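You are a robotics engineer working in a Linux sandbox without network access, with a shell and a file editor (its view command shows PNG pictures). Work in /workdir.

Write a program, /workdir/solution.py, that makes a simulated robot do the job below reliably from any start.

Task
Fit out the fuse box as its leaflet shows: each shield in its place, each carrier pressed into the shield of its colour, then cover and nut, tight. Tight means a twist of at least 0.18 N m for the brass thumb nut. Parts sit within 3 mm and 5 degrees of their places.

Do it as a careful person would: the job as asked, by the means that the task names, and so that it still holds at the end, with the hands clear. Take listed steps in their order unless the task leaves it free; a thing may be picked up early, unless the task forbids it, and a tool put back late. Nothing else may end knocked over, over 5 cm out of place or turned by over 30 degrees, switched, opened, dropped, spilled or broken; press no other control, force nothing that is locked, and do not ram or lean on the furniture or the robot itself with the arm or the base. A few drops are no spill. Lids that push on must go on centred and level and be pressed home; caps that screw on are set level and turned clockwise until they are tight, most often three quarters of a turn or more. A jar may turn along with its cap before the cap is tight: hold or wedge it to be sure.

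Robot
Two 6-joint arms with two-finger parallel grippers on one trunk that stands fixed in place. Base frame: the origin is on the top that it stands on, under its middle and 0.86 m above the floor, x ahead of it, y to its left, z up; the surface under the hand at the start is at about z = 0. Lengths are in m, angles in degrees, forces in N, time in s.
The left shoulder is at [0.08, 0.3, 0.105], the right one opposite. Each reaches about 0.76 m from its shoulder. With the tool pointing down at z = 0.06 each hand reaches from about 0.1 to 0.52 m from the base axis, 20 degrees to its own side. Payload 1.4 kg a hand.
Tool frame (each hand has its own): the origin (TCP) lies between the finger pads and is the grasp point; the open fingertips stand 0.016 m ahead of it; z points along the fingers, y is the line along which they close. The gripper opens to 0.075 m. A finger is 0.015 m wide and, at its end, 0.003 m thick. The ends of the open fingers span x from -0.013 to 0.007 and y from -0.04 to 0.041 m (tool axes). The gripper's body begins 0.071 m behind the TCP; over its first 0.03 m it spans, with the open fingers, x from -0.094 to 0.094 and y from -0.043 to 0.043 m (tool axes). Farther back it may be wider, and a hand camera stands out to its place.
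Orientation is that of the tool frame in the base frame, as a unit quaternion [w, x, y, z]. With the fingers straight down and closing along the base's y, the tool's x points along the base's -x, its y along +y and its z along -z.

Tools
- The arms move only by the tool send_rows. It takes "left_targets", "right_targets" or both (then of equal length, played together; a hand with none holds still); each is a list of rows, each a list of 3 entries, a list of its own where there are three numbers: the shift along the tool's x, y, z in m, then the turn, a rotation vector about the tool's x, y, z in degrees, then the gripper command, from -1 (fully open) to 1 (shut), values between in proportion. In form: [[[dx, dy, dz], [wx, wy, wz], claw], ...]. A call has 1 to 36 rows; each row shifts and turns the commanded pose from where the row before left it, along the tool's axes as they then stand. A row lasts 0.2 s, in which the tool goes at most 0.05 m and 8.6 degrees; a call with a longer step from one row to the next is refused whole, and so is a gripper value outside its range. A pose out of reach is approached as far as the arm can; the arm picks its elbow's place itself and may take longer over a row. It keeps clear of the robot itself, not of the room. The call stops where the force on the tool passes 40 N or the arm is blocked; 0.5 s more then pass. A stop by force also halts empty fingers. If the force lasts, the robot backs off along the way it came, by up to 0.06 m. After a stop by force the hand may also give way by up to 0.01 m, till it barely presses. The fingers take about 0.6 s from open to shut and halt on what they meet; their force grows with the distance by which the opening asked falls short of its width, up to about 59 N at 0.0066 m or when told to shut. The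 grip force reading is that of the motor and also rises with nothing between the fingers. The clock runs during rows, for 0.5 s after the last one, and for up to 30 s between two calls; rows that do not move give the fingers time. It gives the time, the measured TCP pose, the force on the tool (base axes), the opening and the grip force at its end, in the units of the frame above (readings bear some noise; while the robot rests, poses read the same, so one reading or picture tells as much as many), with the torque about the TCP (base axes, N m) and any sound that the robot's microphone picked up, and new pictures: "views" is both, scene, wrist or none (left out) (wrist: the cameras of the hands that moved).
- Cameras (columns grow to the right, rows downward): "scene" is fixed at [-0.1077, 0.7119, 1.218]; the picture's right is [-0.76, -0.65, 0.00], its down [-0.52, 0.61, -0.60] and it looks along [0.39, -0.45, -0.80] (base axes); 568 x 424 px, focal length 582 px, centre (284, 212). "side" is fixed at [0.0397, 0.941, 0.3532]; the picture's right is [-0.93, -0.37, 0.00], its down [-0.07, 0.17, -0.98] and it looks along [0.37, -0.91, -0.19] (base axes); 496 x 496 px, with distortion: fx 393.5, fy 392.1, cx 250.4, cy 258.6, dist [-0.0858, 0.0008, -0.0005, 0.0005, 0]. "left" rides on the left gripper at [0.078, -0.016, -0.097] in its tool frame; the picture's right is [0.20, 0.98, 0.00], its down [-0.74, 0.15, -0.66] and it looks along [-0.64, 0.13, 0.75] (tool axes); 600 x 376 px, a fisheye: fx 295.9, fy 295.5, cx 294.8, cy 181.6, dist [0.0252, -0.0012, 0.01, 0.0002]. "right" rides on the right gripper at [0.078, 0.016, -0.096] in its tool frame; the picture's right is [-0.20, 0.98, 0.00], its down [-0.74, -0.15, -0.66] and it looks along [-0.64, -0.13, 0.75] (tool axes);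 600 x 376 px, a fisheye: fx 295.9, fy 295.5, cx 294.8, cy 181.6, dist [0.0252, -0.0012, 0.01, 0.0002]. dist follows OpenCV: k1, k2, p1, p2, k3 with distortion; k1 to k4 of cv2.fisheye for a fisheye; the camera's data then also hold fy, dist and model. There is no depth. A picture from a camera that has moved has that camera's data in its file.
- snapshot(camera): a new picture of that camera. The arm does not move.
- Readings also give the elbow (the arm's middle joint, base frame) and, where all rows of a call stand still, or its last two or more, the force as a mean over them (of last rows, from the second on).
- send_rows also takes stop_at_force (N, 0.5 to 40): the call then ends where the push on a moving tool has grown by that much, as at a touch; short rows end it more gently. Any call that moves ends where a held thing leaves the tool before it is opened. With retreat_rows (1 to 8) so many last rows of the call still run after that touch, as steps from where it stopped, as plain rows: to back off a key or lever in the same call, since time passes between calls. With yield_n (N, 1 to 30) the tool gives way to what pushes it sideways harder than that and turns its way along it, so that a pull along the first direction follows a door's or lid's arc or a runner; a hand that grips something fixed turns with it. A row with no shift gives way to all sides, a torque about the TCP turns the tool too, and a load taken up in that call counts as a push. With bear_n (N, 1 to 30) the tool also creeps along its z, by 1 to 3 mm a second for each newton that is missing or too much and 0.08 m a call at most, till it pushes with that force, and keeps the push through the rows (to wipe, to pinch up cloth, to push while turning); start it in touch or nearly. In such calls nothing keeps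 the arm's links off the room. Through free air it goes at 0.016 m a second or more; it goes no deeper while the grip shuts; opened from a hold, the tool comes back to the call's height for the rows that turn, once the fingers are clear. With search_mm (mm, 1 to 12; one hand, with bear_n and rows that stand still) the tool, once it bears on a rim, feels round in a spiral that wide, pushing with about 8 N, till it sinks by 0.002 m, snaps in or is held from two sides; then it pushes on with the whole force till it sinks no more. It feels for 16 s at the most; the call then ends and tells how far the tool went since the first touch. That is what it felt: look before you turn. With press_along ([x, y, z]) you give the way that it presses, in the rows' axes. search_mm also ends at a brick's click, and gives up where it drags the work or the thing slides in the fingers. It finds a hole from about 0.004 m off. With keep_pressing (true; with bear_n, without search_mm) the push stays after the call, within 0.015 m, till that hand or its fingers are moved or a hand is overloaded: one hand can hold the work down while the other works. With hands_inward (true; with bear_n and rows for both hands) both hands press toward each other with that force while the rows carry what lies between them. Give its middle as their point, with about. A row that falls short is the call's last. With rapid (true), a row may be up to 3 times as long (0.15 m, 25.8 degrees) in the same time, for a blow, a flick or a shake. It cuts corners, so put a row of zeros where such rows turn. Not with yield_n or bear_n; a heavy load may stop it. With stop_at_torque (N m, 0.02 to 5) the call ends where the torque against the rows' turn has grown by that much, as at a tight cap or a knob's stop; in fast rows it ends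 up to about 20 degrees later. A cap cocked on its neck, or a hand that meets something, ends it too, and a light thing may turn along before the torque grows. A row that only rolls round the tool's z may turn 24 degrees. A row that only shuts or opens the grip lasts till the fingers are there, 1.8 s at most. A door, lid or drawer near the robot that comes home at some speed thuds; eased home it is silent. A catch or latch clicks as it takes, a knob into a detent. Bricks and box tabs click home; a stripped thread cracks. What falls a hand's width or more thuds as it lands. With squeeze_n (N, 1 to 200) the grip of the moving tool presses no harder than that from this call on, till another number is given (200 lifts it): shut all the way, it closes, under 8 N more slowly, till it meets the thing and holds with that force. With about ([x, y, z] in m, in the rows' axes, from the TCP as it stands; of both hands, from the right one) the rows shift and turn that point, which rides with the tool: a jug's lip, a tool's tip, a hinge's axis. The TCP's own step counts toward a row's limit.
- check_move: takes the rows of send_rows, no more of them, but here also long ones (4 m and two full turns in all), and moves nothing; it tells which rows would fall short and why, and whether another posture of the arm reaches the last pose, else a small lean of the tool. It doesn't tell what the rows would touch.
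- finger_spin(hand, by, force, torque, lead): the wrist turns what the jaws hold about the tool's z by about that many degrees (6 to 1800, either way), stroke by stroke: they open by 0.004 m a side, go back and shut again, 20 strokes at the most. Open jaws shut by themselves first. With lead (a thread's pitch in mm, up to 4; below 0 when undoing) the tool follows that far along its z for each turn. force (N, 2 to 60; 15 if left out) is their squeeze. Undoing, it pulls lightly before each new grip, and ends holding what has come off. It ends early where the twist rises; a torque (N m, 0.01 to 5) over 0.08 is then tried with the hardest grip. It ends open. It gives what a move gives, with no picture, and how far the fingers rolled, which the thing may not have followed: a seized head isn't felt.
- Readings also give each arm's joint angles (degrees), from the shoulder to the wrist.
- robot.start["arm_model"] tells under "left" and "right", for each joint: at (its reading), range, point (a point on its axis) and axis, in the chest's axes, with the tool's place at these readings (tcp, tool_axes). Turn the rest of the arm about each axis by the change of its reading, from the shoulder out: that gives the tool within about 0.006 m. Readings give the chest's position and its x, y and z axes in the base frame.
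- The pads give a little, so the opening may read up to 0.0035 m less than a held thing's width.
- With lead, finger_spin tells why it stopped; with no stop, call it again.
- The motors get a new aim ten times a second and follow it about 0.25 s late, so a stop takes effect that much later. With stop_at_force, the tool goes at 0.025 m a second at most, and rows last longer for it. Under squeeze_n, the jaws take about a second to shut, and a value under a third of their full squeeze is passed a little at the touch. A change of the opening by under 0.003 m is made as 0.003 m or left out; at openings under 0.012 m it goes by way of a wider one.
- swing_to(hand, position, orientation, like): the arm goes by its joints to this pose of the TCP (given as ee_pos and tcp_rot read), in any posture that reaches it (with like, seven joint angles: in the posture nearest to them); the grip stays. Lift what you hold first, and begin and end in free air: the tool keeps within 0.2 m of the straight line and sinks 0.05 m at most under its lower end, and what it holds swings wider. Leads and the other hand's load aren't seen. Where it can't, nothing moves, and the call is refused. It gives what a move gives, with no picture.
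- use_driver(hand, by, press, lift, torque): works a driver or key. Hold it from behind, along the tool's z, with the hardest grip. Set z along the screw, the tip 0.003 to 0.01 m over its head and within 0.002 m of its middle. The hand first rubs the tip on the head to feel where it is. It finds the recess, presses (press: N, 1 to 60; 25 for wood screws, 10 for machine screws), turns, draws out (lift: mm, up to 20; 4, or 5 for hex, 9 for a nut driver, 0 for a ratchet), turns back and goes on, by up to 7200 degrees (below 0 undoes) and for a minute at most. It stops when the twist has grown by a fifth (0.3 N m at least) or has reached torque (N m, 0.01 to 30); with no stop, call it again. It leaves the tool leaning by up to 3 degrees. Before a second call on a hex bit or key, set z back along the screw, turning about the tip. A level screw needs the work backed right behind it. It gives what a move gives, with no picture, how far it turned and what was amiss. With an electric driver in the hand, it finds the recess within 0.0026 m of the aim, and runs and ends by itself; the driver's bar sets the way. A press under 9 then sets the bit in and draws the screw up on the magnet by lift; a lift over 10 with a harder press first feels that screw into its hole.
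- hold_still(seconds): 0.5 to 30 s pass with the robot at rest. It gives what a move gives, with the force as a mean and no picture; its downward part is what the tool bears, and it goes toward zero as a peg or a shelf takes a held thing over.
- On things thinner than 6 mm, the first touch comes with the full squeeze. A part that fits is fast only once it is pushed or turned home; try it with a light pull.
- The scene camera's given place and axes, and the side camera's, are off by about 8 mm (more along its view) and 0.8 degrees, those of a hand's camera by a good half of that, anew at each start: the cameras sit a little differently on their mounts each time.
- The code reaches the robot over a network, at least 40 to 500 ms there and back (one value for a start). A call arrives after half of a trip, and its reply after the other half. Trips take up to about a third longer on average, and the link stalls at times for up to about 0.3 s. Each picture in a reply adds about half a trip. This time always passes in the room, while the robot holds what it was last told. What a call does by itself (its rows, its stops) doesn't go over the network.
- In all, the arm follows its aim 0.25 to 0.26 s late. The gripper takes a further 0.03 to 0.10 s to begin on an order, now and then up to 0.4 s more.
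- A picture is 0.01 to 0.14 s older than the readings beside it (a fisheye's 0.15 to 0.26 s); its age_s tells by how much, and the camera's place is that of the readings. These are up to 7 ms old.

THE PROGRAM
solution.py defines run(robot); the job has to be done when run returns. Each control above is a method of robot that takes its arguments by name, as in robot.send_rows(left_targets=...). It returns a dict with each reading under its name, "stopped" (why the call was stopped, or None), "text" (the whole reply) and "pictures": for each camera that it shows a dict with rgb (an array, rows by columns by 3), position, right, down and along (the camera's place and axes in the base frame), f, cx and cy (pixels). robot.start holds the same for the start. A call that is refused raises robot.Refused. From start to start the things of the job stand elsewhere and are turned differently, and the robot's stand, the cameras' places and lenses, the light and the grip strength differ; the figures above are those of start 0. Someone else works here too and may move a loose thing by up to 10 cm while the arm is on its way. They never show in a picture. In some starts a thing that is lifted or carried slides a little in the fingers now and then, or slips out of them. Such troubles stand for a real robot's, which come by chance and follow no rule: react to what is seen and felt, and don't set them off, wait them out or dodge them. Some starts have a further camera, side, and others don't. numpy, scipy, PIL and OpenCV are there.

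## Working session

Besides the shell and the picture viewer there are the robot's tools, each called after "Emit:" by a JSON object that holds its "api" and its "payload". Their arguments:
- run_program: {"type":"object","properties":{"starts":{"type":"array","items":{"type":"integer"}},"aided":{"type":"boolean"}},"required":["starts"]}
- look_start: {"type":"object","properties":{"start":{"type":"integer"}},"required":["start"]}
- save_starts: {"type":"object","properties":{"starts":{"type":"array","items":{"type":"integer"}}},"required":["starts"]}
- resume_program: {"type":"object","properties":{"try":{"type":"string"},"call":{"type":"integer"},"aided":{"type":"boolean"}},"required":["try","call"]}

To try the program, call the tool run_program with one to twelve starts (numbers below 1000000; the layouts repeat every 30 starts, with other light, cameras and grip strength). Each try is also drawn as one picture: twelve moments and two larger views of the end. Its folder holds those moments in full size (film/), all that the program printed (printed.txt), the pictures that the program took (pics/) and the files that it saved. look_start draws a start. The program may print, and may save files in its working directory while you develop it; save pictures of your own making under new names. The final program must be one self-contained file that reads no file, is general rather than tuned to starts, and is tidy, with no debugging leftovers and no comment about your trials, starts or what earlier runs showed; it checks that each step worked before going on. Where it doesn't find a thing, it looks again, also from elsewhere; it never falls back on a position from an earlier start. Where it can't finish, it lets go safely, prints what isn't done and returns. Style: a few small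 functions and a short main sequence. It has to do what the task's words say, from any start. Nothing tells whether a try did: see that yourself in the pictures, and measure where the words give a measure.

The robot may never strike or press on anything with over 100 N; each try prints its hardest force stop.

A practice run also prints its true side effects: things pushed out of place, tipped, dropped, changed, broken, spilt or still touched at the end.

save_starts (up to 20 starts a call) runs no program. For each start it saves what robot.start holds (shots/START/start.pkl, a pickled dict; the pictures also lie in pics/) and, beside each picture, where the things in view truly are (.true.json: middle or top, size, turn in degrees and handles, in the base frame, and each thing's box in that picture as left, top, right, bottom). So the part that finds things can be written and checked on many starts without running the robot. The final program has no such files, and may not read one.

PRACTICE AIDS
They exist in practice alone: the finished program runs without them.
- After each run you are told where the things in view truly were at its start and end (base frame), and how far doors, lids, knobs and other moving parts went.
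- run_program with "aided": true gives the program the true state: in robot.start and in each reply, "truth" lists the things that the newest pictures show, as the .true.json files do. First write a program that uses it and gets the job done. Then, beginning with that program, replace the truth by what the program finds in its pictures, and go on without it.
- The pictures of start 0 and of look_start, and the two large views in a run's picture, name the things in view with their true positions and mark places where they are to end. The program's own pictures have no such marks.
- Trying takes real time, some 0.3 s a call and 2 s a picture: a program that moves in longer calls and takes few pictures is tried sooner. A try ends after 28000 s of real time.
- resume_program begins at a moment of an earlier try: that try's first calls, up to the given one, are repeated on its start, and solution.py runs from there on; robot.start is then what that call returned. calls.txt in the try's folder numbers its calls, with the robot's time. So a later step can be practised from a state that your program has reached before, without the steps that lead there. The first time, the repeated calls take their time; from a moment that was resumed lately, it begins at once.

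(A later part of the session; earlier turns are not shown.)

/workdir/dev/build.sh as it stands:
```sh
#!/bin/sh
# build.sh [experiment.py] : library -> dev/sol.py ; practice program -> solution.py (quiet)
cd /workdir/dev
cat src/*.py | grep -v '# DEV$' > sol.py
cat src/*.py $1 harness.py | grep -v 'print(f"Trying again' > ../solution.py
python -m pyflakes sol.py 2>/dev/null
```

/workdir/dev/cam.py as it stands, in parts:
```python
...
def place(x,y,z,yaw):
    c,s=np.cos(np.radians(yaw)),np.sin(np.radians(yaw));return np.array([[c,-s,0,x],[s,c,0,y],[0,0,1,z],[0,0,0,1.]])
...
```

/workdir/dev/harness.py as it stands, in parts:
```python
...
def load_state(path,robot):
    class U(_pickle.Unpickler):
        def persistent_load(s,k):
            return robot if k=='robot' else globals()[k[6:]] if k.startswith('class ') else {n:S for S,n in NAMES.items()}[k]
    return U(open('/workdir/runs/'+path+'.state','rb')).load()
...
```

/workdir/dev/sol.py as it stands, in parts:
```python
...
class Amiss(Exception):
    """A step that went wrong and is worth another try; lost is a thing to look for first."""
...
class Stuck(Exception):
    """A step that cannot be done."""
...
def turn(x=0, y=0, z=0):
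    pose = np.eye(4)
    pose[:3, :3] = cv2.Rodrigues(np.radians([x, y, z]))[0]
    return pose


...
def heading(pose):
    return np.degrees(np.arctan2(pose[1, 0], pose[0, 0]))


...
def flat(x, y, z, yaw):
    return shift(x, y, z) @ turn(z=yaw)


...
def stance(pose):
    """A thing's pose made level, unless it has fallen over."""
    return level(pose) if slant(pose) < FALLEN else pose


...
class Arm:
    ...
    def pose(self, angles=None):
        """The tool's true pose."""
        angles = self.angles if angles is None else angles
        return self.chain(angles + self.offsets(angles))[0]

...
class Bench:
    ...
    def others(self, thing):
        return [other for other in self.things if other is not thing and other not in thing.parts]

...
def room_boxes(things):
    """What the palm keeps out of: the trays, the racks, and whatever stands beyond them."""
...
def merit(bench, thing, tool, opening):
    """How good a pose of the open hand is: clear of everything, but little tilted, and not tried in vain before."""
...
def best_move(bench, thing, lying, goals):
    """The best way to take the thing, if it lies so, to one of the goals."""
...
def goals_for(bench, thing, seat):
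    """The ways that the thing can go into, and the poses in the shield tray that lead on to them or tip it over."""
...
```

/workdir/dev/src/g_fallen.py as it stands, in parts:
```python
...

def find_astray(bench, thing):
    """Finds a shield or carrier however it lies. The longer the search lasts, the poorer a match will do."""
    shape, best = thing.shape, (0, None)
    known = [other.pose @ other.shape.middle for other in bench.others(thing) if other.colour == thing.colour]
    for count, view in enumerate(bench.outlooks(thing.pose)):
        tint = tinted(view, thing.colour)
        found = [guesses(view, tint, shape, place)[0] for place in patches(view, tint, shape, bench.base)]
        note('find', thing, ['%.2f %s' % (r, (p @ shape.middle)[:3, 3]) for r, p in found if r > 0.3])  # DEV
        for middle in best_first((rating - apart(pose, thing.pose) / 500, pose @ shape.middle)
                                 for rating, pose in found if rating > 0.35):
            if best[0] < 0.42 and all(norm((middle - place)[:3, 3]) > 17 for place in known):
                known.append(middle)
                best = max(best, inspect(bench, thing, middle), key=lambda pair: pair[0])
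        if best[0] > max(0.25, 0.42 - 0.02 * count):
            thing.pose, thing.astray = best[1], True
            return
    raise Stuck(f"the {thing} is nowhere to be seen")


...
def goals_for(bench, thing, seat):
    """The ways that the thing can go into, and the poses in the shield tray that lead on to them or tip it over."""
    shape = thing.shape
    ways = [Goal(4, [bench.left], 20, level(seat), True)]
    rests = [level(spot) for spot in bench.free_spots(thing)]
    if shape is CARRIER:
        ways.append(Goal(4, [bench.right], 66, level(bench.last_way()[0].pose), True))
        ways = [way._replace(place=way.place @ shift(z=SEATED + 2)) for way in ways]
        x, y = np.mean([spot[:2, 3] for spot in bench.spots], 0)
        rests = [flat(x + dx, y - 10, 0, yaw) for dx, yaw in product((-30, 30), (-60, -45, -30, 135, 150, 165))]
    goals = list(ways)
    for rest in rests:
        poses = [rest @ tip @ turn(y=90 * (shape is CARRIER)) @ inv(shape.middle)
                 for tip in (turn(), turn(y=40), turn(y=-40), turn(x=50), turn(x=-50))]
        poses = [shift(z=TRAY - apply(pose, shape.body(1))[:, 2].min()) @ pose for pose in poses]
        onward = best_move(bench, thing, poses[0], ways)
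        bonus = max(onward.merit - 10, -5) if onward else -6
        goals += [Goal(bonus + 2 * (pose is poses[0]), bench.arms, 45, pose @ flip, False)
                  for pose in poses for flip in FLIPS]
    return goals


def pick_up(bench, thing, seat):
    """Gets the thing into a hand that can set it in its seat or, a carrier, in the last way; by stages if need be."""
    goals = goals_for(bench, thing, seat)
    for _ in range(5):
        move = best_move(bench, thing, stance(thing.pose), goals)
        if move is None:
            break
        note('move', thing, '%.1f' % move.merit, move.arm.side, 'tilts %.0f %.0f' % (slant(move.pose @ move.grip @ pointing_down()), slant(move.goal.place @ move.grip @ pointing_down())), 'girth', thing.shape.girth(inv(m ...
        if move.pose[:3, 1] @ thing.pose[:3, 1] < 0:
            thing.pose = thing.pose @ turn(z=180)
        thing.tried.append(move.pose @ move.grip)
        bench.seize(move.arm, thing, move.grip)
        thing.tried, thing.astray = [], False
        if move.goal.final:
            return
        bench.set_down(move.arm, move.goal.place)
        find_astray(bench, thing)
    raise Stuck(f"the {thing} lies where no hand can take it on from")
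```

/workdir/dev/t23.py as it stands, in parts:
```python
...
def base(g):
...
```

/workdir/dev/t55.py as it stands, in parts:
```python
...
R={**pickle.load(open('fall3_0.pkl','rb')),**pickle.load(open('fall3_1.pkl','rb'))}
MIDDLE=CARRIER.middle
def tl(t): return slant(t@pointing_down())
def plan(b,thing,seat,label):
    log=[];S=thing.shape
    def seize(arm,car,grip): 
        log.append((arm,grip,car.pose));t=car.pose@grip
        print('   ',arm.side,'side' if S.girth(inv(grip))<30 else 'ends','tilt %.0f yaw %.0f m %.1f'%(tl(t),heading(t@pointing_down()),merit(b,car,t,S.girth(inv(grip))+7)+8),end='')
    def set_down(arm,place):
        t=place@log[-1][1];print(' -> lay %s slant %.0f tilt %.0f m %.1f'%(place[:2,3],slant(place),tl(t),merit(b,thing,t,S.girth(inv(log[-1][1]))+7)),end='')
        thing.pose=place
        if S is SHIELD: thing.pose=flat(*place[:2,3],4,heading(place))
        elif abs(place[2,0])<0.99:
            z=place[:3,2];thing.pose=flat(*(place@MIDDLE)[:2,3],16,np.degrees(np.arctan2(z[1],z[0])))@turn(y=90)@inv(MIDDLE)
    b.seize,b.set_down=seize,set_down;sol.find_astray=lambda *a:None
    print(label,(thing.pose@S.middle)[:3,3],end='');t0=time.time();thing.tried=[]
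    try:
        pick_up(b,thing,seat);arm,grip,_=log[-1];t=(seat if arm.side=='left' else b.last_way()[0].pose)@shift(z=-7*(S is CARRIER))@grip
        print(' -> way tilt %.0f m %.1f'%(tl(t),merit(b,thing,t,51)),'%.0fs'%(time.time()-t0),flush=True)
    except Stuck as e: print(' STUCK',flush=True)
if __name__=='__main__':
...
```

```bash
cd /workdir/dev; export OMP_NUM_THREADS=1; cat > t62.py <<'E'
from t55 import *
run='033_start219';b=load_state(run+'/shields')
thing=min((t for t in b.things if str(t)=='white carrier'),key=lambda t:t.pose[0,3])
thing.pose=flat(407.2,130.7,11.5,-20)@turn(y=90)@inv(MIDDLE)
seat=[s for s in b.base.parts if s.colour=='white'][0].pose
plan(b,thing,seat,'219')
E
python t62.py; (timeout 500 python t55.py 0 > o0.txt 2>&1 &  timeout 500 python t55.py 1 > o1.txt 2>&1; wait); cat o0.txt o1.txt | cut -c1-330
```

```text
219 [407.2 130.7  11.5]    left ends tilt 12 yaw -20 m -1.3 -> lay [296.  -61.5] slant 90 tilt 12 m 3.0    right ends tilt 0 yaw 120 m 3.0 -> lay [ 342.2 -107.6] slant 90 tilt 0 m 3.0    right ends tilt 30 yaw 150 m 2.8 -> way tilt 61 m 2.2 7s
204 3 red 90 [299.8 163.4  58. ]    left ends tilt 3 yaw -89 m 3.0 -> lay [318.7 -58.6] slant 90 tilt 0 m 3.0    right ends tilt 30 yaw 150 m 2.8 -> way tilt 60 m 2.3 5s
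205 3 red 90 [337.6 111.   10.7]    right ends tilt 18 yaw 19 m 2.9 -> lay [331.1 -53.8] slant 90 tilt 18 m 2.9    right ends tilt 30 yaw 150 m 2.8 -> way tilt 60 m 2.3 5s
206 3 red 7 [262.8 129.   74.5]    left ends tilt 12 yaw -89 m 3.0 -> way tilt 7 m 3.0 3s
207 1 yel 36 [279.8 117.3  64.1]    left ends tilt 19 yaw 95 m 2.9 -> way tilt 17 m 2.9 3s
207 4 blu 95 [ 261.2 -121.8   12.9]    right ends tilt 1 yaw 91 m 3.0 -> lay [282.8 -60. ] slant 90 tilt 6 m 3.0    right ends tilt 30 yaw 150 m 2.8 -> way tilt 60 m 2.3 5s
208 2 yel 36 [ 384.7 -199.7   31.1]    right ends tilt 13 yaw -90 m 3.0 -> way tilt 24 m 2.9 3s
208 5 blu 180 [181.3 -59.3  18.8]    right ends tilt 23 yaw -16 m 2.9 -> lay [224.7 -27.1] slant 130 tilt 26 m 2.9    left ends tilt 0 yaw -30 m 3.0 -> lay [230.2 -10.8] slant 90 tilt 0 m 3.0    left ends tilt 0 yaw -60 m 3.0 -> lay [230.2 -10.8] slant 90 tilt 0 m 3.0    left ends tilt 0 yaw -60 m 3.0 -> lay [230.2 -10.8] slant 
209 3 red 131 [ 379.1 -157.1   27.8]    right ends tilt 10 yaw -87 m 3.0 -> lay [272.7  -9.8] slant 90 tilt 30 m 2.8    right ends tilt 30 yaw 150 m 2.8 -> way tilt 60 m 2.3 5s
210 3 red 90 [276.7  12.3  15.5]    right ends tilt 31 yaw -53 m 2.8 -> way tilt 60 m 2.3 3s
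210 5 blu 100 [277.3 -89.8  21.6]    left ends tilt 32 yaw -134 m 2.8 -> lay [281.7 -53.7] slant 90 tilt 18 m 2.9    right ends tilt 30 yaw 165 m 2.8 -> way tilt 60 m 2.3 5s
211 2 yel 95 [ 433.7 -111.9   10.2]    right ends tilt 12 yaw -88 m -23.5 -> lay [267.3 -62.2] slant 90 tilt 6 m 3.0    right ends tilt 30 yaw 150 m 2.8 -> way tilt 60 m 2.3 5s
211 6 whi 36 [ 315.3 -210.3   31.6]    right ends tilt 13 yaw -88 m -3.3 -> way tilt 24 m 2.9 3s
212 3 red 90 [296.5 132.8  59.3]    left ends tilt 1 yaw -84 m 3.0 -> lay [283.  -62.1] slant 90 tilt 0 m 3.0    right ends tilt 30 yaw 150 m 2.8 -> way tilt 60 m 2.3 5s
212 5 blu 90 [ 269.7 -205.1   23.4]    right side tilt 2 yaw 110 m 3.0 -> lay [283.  -62.1] slant 90 tilt 40 m 2.7    right ends tilt 30 yaw 150 m 2.8 -> way tilt 60 m 2.3 4s
213 2 yel 90 [449.  -16.   10.6]    left ends tilt 19 yaw -79 m -27.9 -> lay [222.1  44.3] slant 90 tilt 18 m 2.9    right ends tilt 0 yaw 120 m 3.0 -> lay [268.2  -1.9] slant 90 tilt 0 m 3.0    right ends tilt 30 yaw 150 m 2.8 -> way tilt 60 m 2.3 7s
213 6 whi 1 [233.4 153.2  74. ]    left ends tilt 1 yaw -89 m 3.0 -> way tilt 1 m 3.0 3s
204 5 whi 74 [ 349.1 -203.    34.6]    right ends tilt 27 yaw 85 m 2.9 -> way tilt 48 m 2.5 3s
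205 4 blu 180 [350.2  76.7  11.1]    right ends tilt 30 yaw 95 m 1.8 -> lay [266.9 -43.6] slant 130 tilt 20 m 2.9    right ends tilt 30 yaw 165 m 2.8 -> way tilt 60 m 2.3 5s
206 4 blu 90 [ 124.5 -121.4   17.9]    right ends tilt 18 yaw -19 m 2.9 -> lay [273.3 -68.3] slant 90 tilt 0 m 3.0    right ends tilt 30 yaw 150 m 2.8 -> way tilt 60 m 2.3 5s
207 3 red 137 [292.7  54.6  16.4]    right ends tilt 37 yaw 90 m 2.7 -> lay [231.1 -30.1] slant 130 tilt 44 m 2.6    right ends tilt 0 yaw 150 m 3.0 -> lay [282.8 -60. ] slant 90 tilt 0 m 3.0    right ends tilt 30 yaw 150 m 2.8 -> way tilt 60 m 2.3 7s
208 1 whi 90 [213.8 174.9  59.5]    left ends tilt 1 yaw -95 m 3.0 -> lay [276.4 -57. ] slant 90 tilt 0 m 3.0    right ends tilt 30 yaw 150 m 2.8 -> way tilt 60 m 2.3 5s
208 4 red 90 [232.1 109.4  59.5]    right ends tilt 17 yaw 108 m 2.9 -> lay [276.4 -57. ] slant 90 tilt 18 m 2.9    right ends tilt 30 yaw 150 m 2.8 -> way tilt 60 m 2.3 5s
208 6 whi 90 [ 355.9 -209.    21.6]    right side tilt 27 yaw -7 m -1.3 -> lay [223.2 -16.2] slant 90 tilt 40 m -0.6    left ends tilt 0 yaw -45 m 3.0 -> lay [230.2 -10.8] slant 90 tilt 0 m 3.0    left ends tilt 0 yaw -60 m 3.0 -> lay [230.2 -10.8] slant 90 tilt 0 m 3.0    left ends tilt 0 yaw -60 m 3.0 -> lay [230.2 -10.8] slan
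210 1 whi 90 [244.8 141.   59.7]    left ends tilt 1 yaw -89 m 3.0 -> lay [281.7 -53.7] slant 90 tilt 0 m 3.0    right ends tilt 30 yaw 165 m 2.8 -> way tilt 60 m 2.3 5s
210 4 red 95 [ 457.6 -209.3   11.2]    right ends tilt 36 yaw 32 m -8.3 -> lay [274.1 -51.6] slant 130 tilt 2 m 3.0    right ends tilt 30 yaw 165 m 2.8 -> way tilt 60 m 2.3 5s
210 6 whi 180 [ 346.  -302.8   11.7]    right ends tilt 37 yaw 97 m -18.9 -> lay [271.5 -57.9] slant 130 tilt 14 m 3.0    right ends tilt 30 yaw 150 m 1.9 -> way tilt 60 m 1.1 5s
211 4 red 90 [256.4 -19.7  14.8]    left ends tilt 1 yaw -107 m 3.0 -> lay [267.3 -62.2] slant 90 tilt 0 m 3.0    right ends tilt 30 yaw 150 m 2.8 -> way tilt 60 m 2.3 5s
212 1 whi 36 [ 214.2 -218.3   31.7]    right ends tilt 6 yaw -88 m 3.0 -> way tilt 30 m 2.8 3s
212 4 red 88 [303.8  52.2  30.5]    left side tilt 26 yaw -1 m -7.8 -> lay [283.  -62.1] slant 90 tilt 41 m 2.6    right ends tilt 30 yaw 150 m 2.8 -> way tilt 60 m 2.3 4s
212 6 whi 144 [ 368.3 -209.6   28.8]    right ends tilt 29 yaw 94 m 2.8 -> lay [283.  -62.1] slant 90 tilt 30 m 2.8    right ends tilt 30 yaw 150 m 2.8 -> way tilt 60 m 2.3 5s
213 5 blu 43 [227.9 -85.6  29.4]    right ends tilt 19 yaw 93 m 2.9 -> way tilt 24 m 2.9 3s
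```

```bash
cd /workdir/dev; export OMP_NUM_THREADS=1; python - <<'E'
p='src/g_fallen.py';s=open(p).read()
s=s.replace("""        bonus = max(onward.merit - 10, -5) if onward else -6
""","""        bonus = 9 * np.tanh((onward.merit - 10) / 9) if onward else -9
""")
open(p,'w').write(s)
E
./build.sh; python t62.py; (timeout 500 python t55.py 0 > o0.txt 2>&1 &  timeout 500 python t55.py 1 > o1.txt 2>&1; wait); cat o0.txt o1.txt | grep -E 'STUCK|^208|m -' | cut -c1-430
```

```text
219 [407.2 130.7  11.5]    left ends tilt 12 yaw -20 m -1.3 -> lay [289.  -66.8] slant 90 tilt 12 m 3.0    right ends tilt 0 yaw 135 m 3.0 -> lay [ 342.2 -107.6] slant 90 tilt 0 m 3.0    right ends tilt 30 yaw 150 m 2.8 -> way tilt 61 m 2.2 7s
208 2 yel 36 [ 384.7 -199.7   31.1]    right ends tilt 13 yaw -90 m 3.0 -> way tilt 24 m 2.9 3s
208 5 blu 180 [181.3 -59.3  18.8]    right ends tilt 23 yaw -16 m 2.9 -> lay [272.1 -46.8] slant 130 tilt 26 m 2.9    left ends tilt 0 yaw -15 m 3.0 -> lay [276.4 -57. ] slant 90 tilt 0 m 3.0    left ends tilt 0 yaw -30 m 3.0 -> lay [276.4 -57. ] slant 90 tilt 0 m 3.0    left ends tilt 0 yaw -30 m 3.0 -> lay [276.4 -57. ] slant 90 tilt 0 m 3.0    left ends tilt 0 yaw -30 m 3.0 -> lay [276.4 -57. ] slant 90 tilt 0 m 3.0 STUCK
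211 2 yel 95 [ 433.7 -111.9   10.2]    right ends tilt 12 yaw -88 m -23.5 -> lay [267.3 -62.2] slant 90 tilt 6 m 3.0    right ends tilt 30 yaw 150 m 2.8 -> way tilt 60 m 2.3 5s
211 6 whi 36 [ 315.3 -210.3   31.6]    right ends tilt 13 yaw -88 m -3.3 -> way tilt 24 m 2.9 3s
213 2 yel 90 [449.  -16.   10.6]    right ends tilt 17 yaw 100 m -32.9 -> lay [268.2  -1.9] slant 90 tilt 18 m 2.9    right ends tilt 30 yaw 150 m 2.8 -> way tilt 60 m 2.3 5s
207 3 red 137 [292.7  54.6  16.4]    right ends tilt 31 yaw 90 m -3.3 -> lay [275.9 -56. ] slant 130 tilt 38 m 2.7    right ends tilt 30 yaw 150 m 2.8 -> way tilt 60 m 2.3 5s
208 1 whi 90 [213.8 174.9  59.5]    left ends tilt 1 yaw -95 m 3.0 -> lay [276.4 -57. ] slant 90 tilt 0 m 3.0    right ends tilt 30 yaw 150 m 2.8 -> way tilt 60 m 2.3 5s
208 4 red 90 [232.1 109.4  59.5]    right ends tilt 17 yaw 108 m 2.9 -> lay [276.4 -57. ] slant 90 tilt 18 m 2.9    right ends tilt 30 yaw 150 m 2.8 -> way tilt 60 m 2.3 5s
208 6 whi 90 [ 355.9 -209.    21.6]    right side tilt 27 yaw -7 m -1.3 -> lay [223.2 -16.2] slant 90 tilt 40 m -0.6    right ends tilt 0 yaw 135 m 3.0 -> lay [276.4 -57. ] slant 90 tilt 0 m 3.0    left ends tilt 0 yaw -30 m 3.0 -> lay [276.4 -57. ] slant 90 tilt 0 m 3.0    left ends tilt 0 yaw -30 m 3.0 -> lay [276.4 -57. ] slant 90 tilt 0 m 3.0    left ends tilt 0 yaw -30 m 3.0 -> lay [276.4 -57. ] slant 90 tilt 0 m 3.0 STUC
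210 4 red 95 [ 457.6 -209.3   11.2]    right ends tilt 36 yaw 32 m -8.3 -> lay [274.1 -51.6] slant 130 tilt 2 m 3.0    right ends tilt 30 yaw 165 m 2.8 -> way tilt 60 m 2.3 5s
210 6 whi 180 [ 346.  -302.8   11.7]    right ends tilt 37 yaw 97 m -18.9 -> lay [271.5 -57.9] slant 130 tilt 14 m 3.0    right ends tilt 30 yaw 150 m 1.9 -> way tilt 60 m 1.1 5s
212 4 red 88 [303.8  52.2  30.5]    left side tilt 26 yaw -1 m -7.8 -> lay [283.  -62.1] slant 90 tilt 41 m 2.6    right ends tilt 30 yaw 150 m 2.8 -> way tilt 60 m 2.3 4s
```

```bash
cd /workdir/dev; export OMP_NUM_THREADS=1; cat > t63.py <<'E'
from t55 import *
for c in drops.TOPPLED:
  if c[0].endswith('208') and c[1] in(5,6):
    run,n,name,at=c[:4];b=load_state(f'{run}/drop{n}')
    thing=min((t for t in b.things if str(t)==name),key=lambda t:norm(t.pose[:3,3]-at));thing.pose=R[c[0],c[1]][0][1]
    b.room=room_boxes(load_state(c[0]+'/survey').things)
    b.things=[t for t in b.things if t is thing or t.pose[2,3]<80]
    seat=[s for s in b.base.parts if s.shape is SHIELD and s.colour==thing.colour][0].pose
    goals=goals_for(b,thing,seat);print(b.base.pose[:3,3],heading(b.base.pose),[(round(g.bonus,1),round(heading(g.place@turn(y=-90)))) for g in goals[2::10]])
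    print([(str(t),t.pose[:3,3]) for t in b.others(thing) if t not in b.base.parts])
    for g in goals[2::10]:
        m=best_move(b,thing,g.place,goals[:2])
        if m: print(round(heading(g.place@turn(y=-90))),m.arm.side,round(tl(m.pose@m.grip)),round(tl(m.goal.place@m.grip)),'%.1f %.1f'%(merit(b,thing,m.pose@m.grip,51),merit(b,thing,m.goal.place@m.grip,51)))
E
python t63.py
```

```text
Traceback (most recent call last):
  File "/workdir/dev/t63.py", line 9, in <module>
    goals=goals_for(b,thing,seat);print(b.base.pose[:3,3],heading(b.base.pose),[(round(g.bonus,1),round(heading(g.place@turn(y=-90)))) for g in goals[2::10]])
  File "/workdir/dev/sol.py", line 1251, in goals_for
    onward = best_move(bench, thing, poses[0], ways)
  File "/workdir/dev/sol.py", line 1229, in best_move
    first = merit(bench, thing, pose @ grip, opening)
  File "/workdir/dev/sol.py", line 1209, in merit
    - (slant(tool @ pointing_down()) / 70) ** 2 - 8 * sum(norm(between(tool, old)) < 25 for old in thing.tried))
                                                                                                   ^^^^^^^^^^^
AttributeError: 'Thing' object has no attribute 'tried'
```

```bash
cd /workdir/dev; export OMP_NUM_THREADS=1; sed -i 's/    b.room=room/    thing.tried=[];b.room=room/' t63.py; python t63.py
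```

```text
[222.2 196.4  36. ] -95.10834956731406 [(np.float64(-6.9), -60), (np.float64(-6.9), -45), (np.float64(-6.9), -30), (np.float64(-6.7), 135), (np.float64(-4.9), 150), (np.float64(-4.9), 165), (np.float64(-6.9), -60), (np.float64(-6.9), -45), (np.float64(-6.9), -30), (np.float64(-6.2), 135), (np.float64(-4.9), 150), (np.float64(-4.9), 165)]
[('nut', array([ 169., -194.,    4.])), ('cover', array([404.7, 215.4,   0. ])), ('white carrier', array([220., 160.,  60.])), ('white carrier', array([ 307.1, -222.1,    5. ])), ('red carrier', array([ 306., -169.,   29.])), ('red carrier', array([234., 115.,  60.])), ('yellow carrier', array([ 382., -200.,   23.])), ('base', array([222.2, 196.4,  36. ]))]
-60 right 30 60 -11.8 -6.0
-45 right 30 60 -12.5 -6.0
-30 right 30 60 -11.8 -6.0
135 right 30 60 -6.2 -6.0
150 right 30 60 2.8 -6.0
165 right 30 60 2.8 -6.0
-60 right 30 60 -11.8 -6.0
-45 right 30 60 -11.8 -6.0
-30 right 30 60 -11.8 -6.0
135 right 30 60 -1.6 -6.0
150 right 30 60 2.8 -6.0
165 right 30 60 2.8 -6.0
[222.2 196.4  36. ] -95.10834956731406 [(np.float64(-7.0), -60), (np.float64(-7.0), -45), (np.float64(-7.0), -30), (np.float64(-6.9), 135), (np.float64(-6.7), 150), (np.float64(-6.9), 165), (np.float64(-7.0), -60), (np.float64(-7.0), -45), (np.float64(-7.0), -30), (np.float64(-6.8), 135), (np.float64(-6.9), 150), (np.float64(-7.0), 165)]
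[('nut', array([ 169., -194.,    4.])), ('cover', array([404.7, 215.4,   0. ])), ('white carrier', array([220., 160.,  60.])), ('blue carrier', array([185., -61.,  28.])), ('red carrier', array([ 306., -169.,   29.])), ('red carrier', array([234., 115.,  60.])), ('yellow carrier', array([ 382., -200.,   23.])), ('base', array([222.2, 196.4,  36. ]))]
-60 right 30 60 -11.8 -12.5
-45 right 30 60 -12.5 -12.5
-30 right 30 60 -11.8 -12.5
135 right 30 60 -6.2 -12.5
150 right 30 60 0.1 -12.5
165 right 30 60 -7.8 -12.5
-60 right 30 60 -11.8 -12.5
-45 right 30 60 -11.8 -12.5
-30 right 30 60 -11.8 -12.5
135 right 30 60 -1.6 -12.5
150 right 30 60 -4.1 -12.5
165 right 30 60 -11.7 -12.5
```

```bash
cd /workdir/dev; export OMP_NUM_THREADS=1; python - <<'E'
p='src/g_fallen.py';s=open(p).read()
s=s.replace("""    for _ in range(5):
        move = best_move(bench, thing, stance(thing.pose), goals)
        if move is None:
            break
""","""    while move := best_move(bench, thing, stance(thing.pose), goals):
""")
s=s.replace("""        find_astray(bench, thing)
    raise Stuck(f"the {thing} lies where no hand can take it on from")
""","""        find_astray(bench, thing)
        goals = [goal for goal in goals if goal.final or goal.bonus > move.goal.bonus + 1]
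    raise Amiss(f"the {thing} lies where no hand can take it on from", thing)
""")
open(p,'w').write(s)
E
sed -i 's/except Stuck as e/except Amiss as e/' t55.py
./build.sh; python t62.py; (timeout 500 python t55.py 0 > o0.txt 2>&1 &  timeout 500 python t55.py 1 > o1.txt 2>&1; wait); cat o0.txt o1.txt | grep -E 'STUCK|^208|m -' | cut -c1-430
```

```text
219 [407.2 130.7  11.5]    left ends tilt 12 yaw -20 m -1.3 -> lay [289.  -66.8] slant 90 tilt 12 m 3.0    right ends tilt 0 yaw 135 m 3.0 -> lay [ 342.2 -107.6] slant 90 tilt 0 m 3.0    right ends tilt 30 yaw 150 m 2.8 -> way tilt 61 m 2.2 4s
208 2 yel 36 [ 384.7 -199.7   31.1]    right ends tilt 13 yaw -90 m 3.0 -> way tilt 24 m 2.9 3s
208 5 blu 180 [181.3 -59.3  18.8]    right ends tilt 23 yaw -16 m 2.9 -> lay [272.1 -46.8] slant 130 tilt 26 m 2.9    left ends tilt 0 yaw -15 m 3.0 -> lay [276.4 -57. ] slant 90 tilt 0 m 3.0    right ends tilt 30 yaw 150 m 2.8 -> way tilt 60 m -5.9 3s
211 2 yel 95 [ 433.7 -111.9   10.2]    right ends tilt 12 yaw -88 m -23.5 -> lay [267.3 -62.2] slant 90 tilt 6 m 3.0    right ends tilt 30 yaw 150 m 2.8 -> way tilt 60 m 2.3 3s
211 6 whi 36 [ 315.3 -210.3   31.6]    right ends tilt 13 yaw -88 m -3.3 -> way tilt 24 m 2.9 3s
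213 2 yel 90 [449.  -16.   10.6]    right ends tilt 17 yaw 100 m -32.9 -> lay [268.2  -1.9] slant 90 tilt 18 m 2.9    right ends tilt 30 yaw 150 m 2.8 -> way tilt 60 m 2.3 3s
207 3 red 137 [292.7  54.6  16.4]    right ends tilt 31 yaw 90 m -3.3 -> lay [275.9 -56. ] slant 130 tilt 38 m 2.7    right ends tilt 30 yaw 150 m 2.8 -> way tilt 60 m 2.3 3s
208 1 whi 90 [213.8 174.9  59.5]    left ends tilt 1 yaw -95 m 3.0 -> lay [276.4 -57. ] slant 90 tilt 0 m 3.0    right ends tilt 30 yaw 150 m 2.8 -> way tilt 60 m 2.3 3s
208 4 red 90 [232.1 109.4  59.5]    right ends tilt 17 yaw 108 m 2.9 -> lay [276.4 -57. ] slant 90 tilt 18 m 2.9    right ends tilt 30 yaw 150 m 2.8 -> way tilt 60 m 2.3 3s
208 6 whi 90 [ 355.9 -209.    21.6]    right side tilt 27 yaw -7 m -1.3 -> lay [223.2 -16.2] slant 90 tilt 40 m -0.6    right ends tilt 0 yaw 135 m 3.0 -> lay [276.4 -57. ] slant 90 tilt 0 m 3.0    right ends tilt 30 yaw 150 m 0.1 -> way tilt 60 m -12.3 3s
210 4 red 95 [ 457.6 -209.3   11.2]    right ends tilt 36 yaw 32 m -8.3 -> lay [274.1 -51.6] slant 130 tilt 2 m 3.0    right ends tilt 30 yaw 165 m 2.8 -> way tilt 60 m 2.3 3s
210 6 whi 180 [ 346.  -302.8   11.7]    right ends tilt 37 yaw 97 m -18.9 -> lay [271.5 -57.9] slant 130 tilt 14 m 3.0    right ends tilt 30 yaw 150 m 1.9 -> way tilt 60 m 1.1 3s
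212 4 red 88 [303.8  52.2  30.5]    left side tilt 26 yaw -1 m -7.8 -> lay [283.  -62.1] slant 90 tilt 41 m 2.6    right ends tilt 30 yaw 150 m 2.8 -> way tilt 60 m 2.3 3s
```

```bash
cd /workdir/dev; sed -i 's/^COUNT, CHANCE = .*/COUNT, CHANCE = 6, (0, 0, 0.5, 0.55)/' x_slip.py; ./build.sh x_slip.py
tail -3 x_slip.py
```

```text
        print('Stopped', trouble)
    bench.withdraw()
COUNT, CHANCE = 6, (0, 0, 0.5, 0.55)
```

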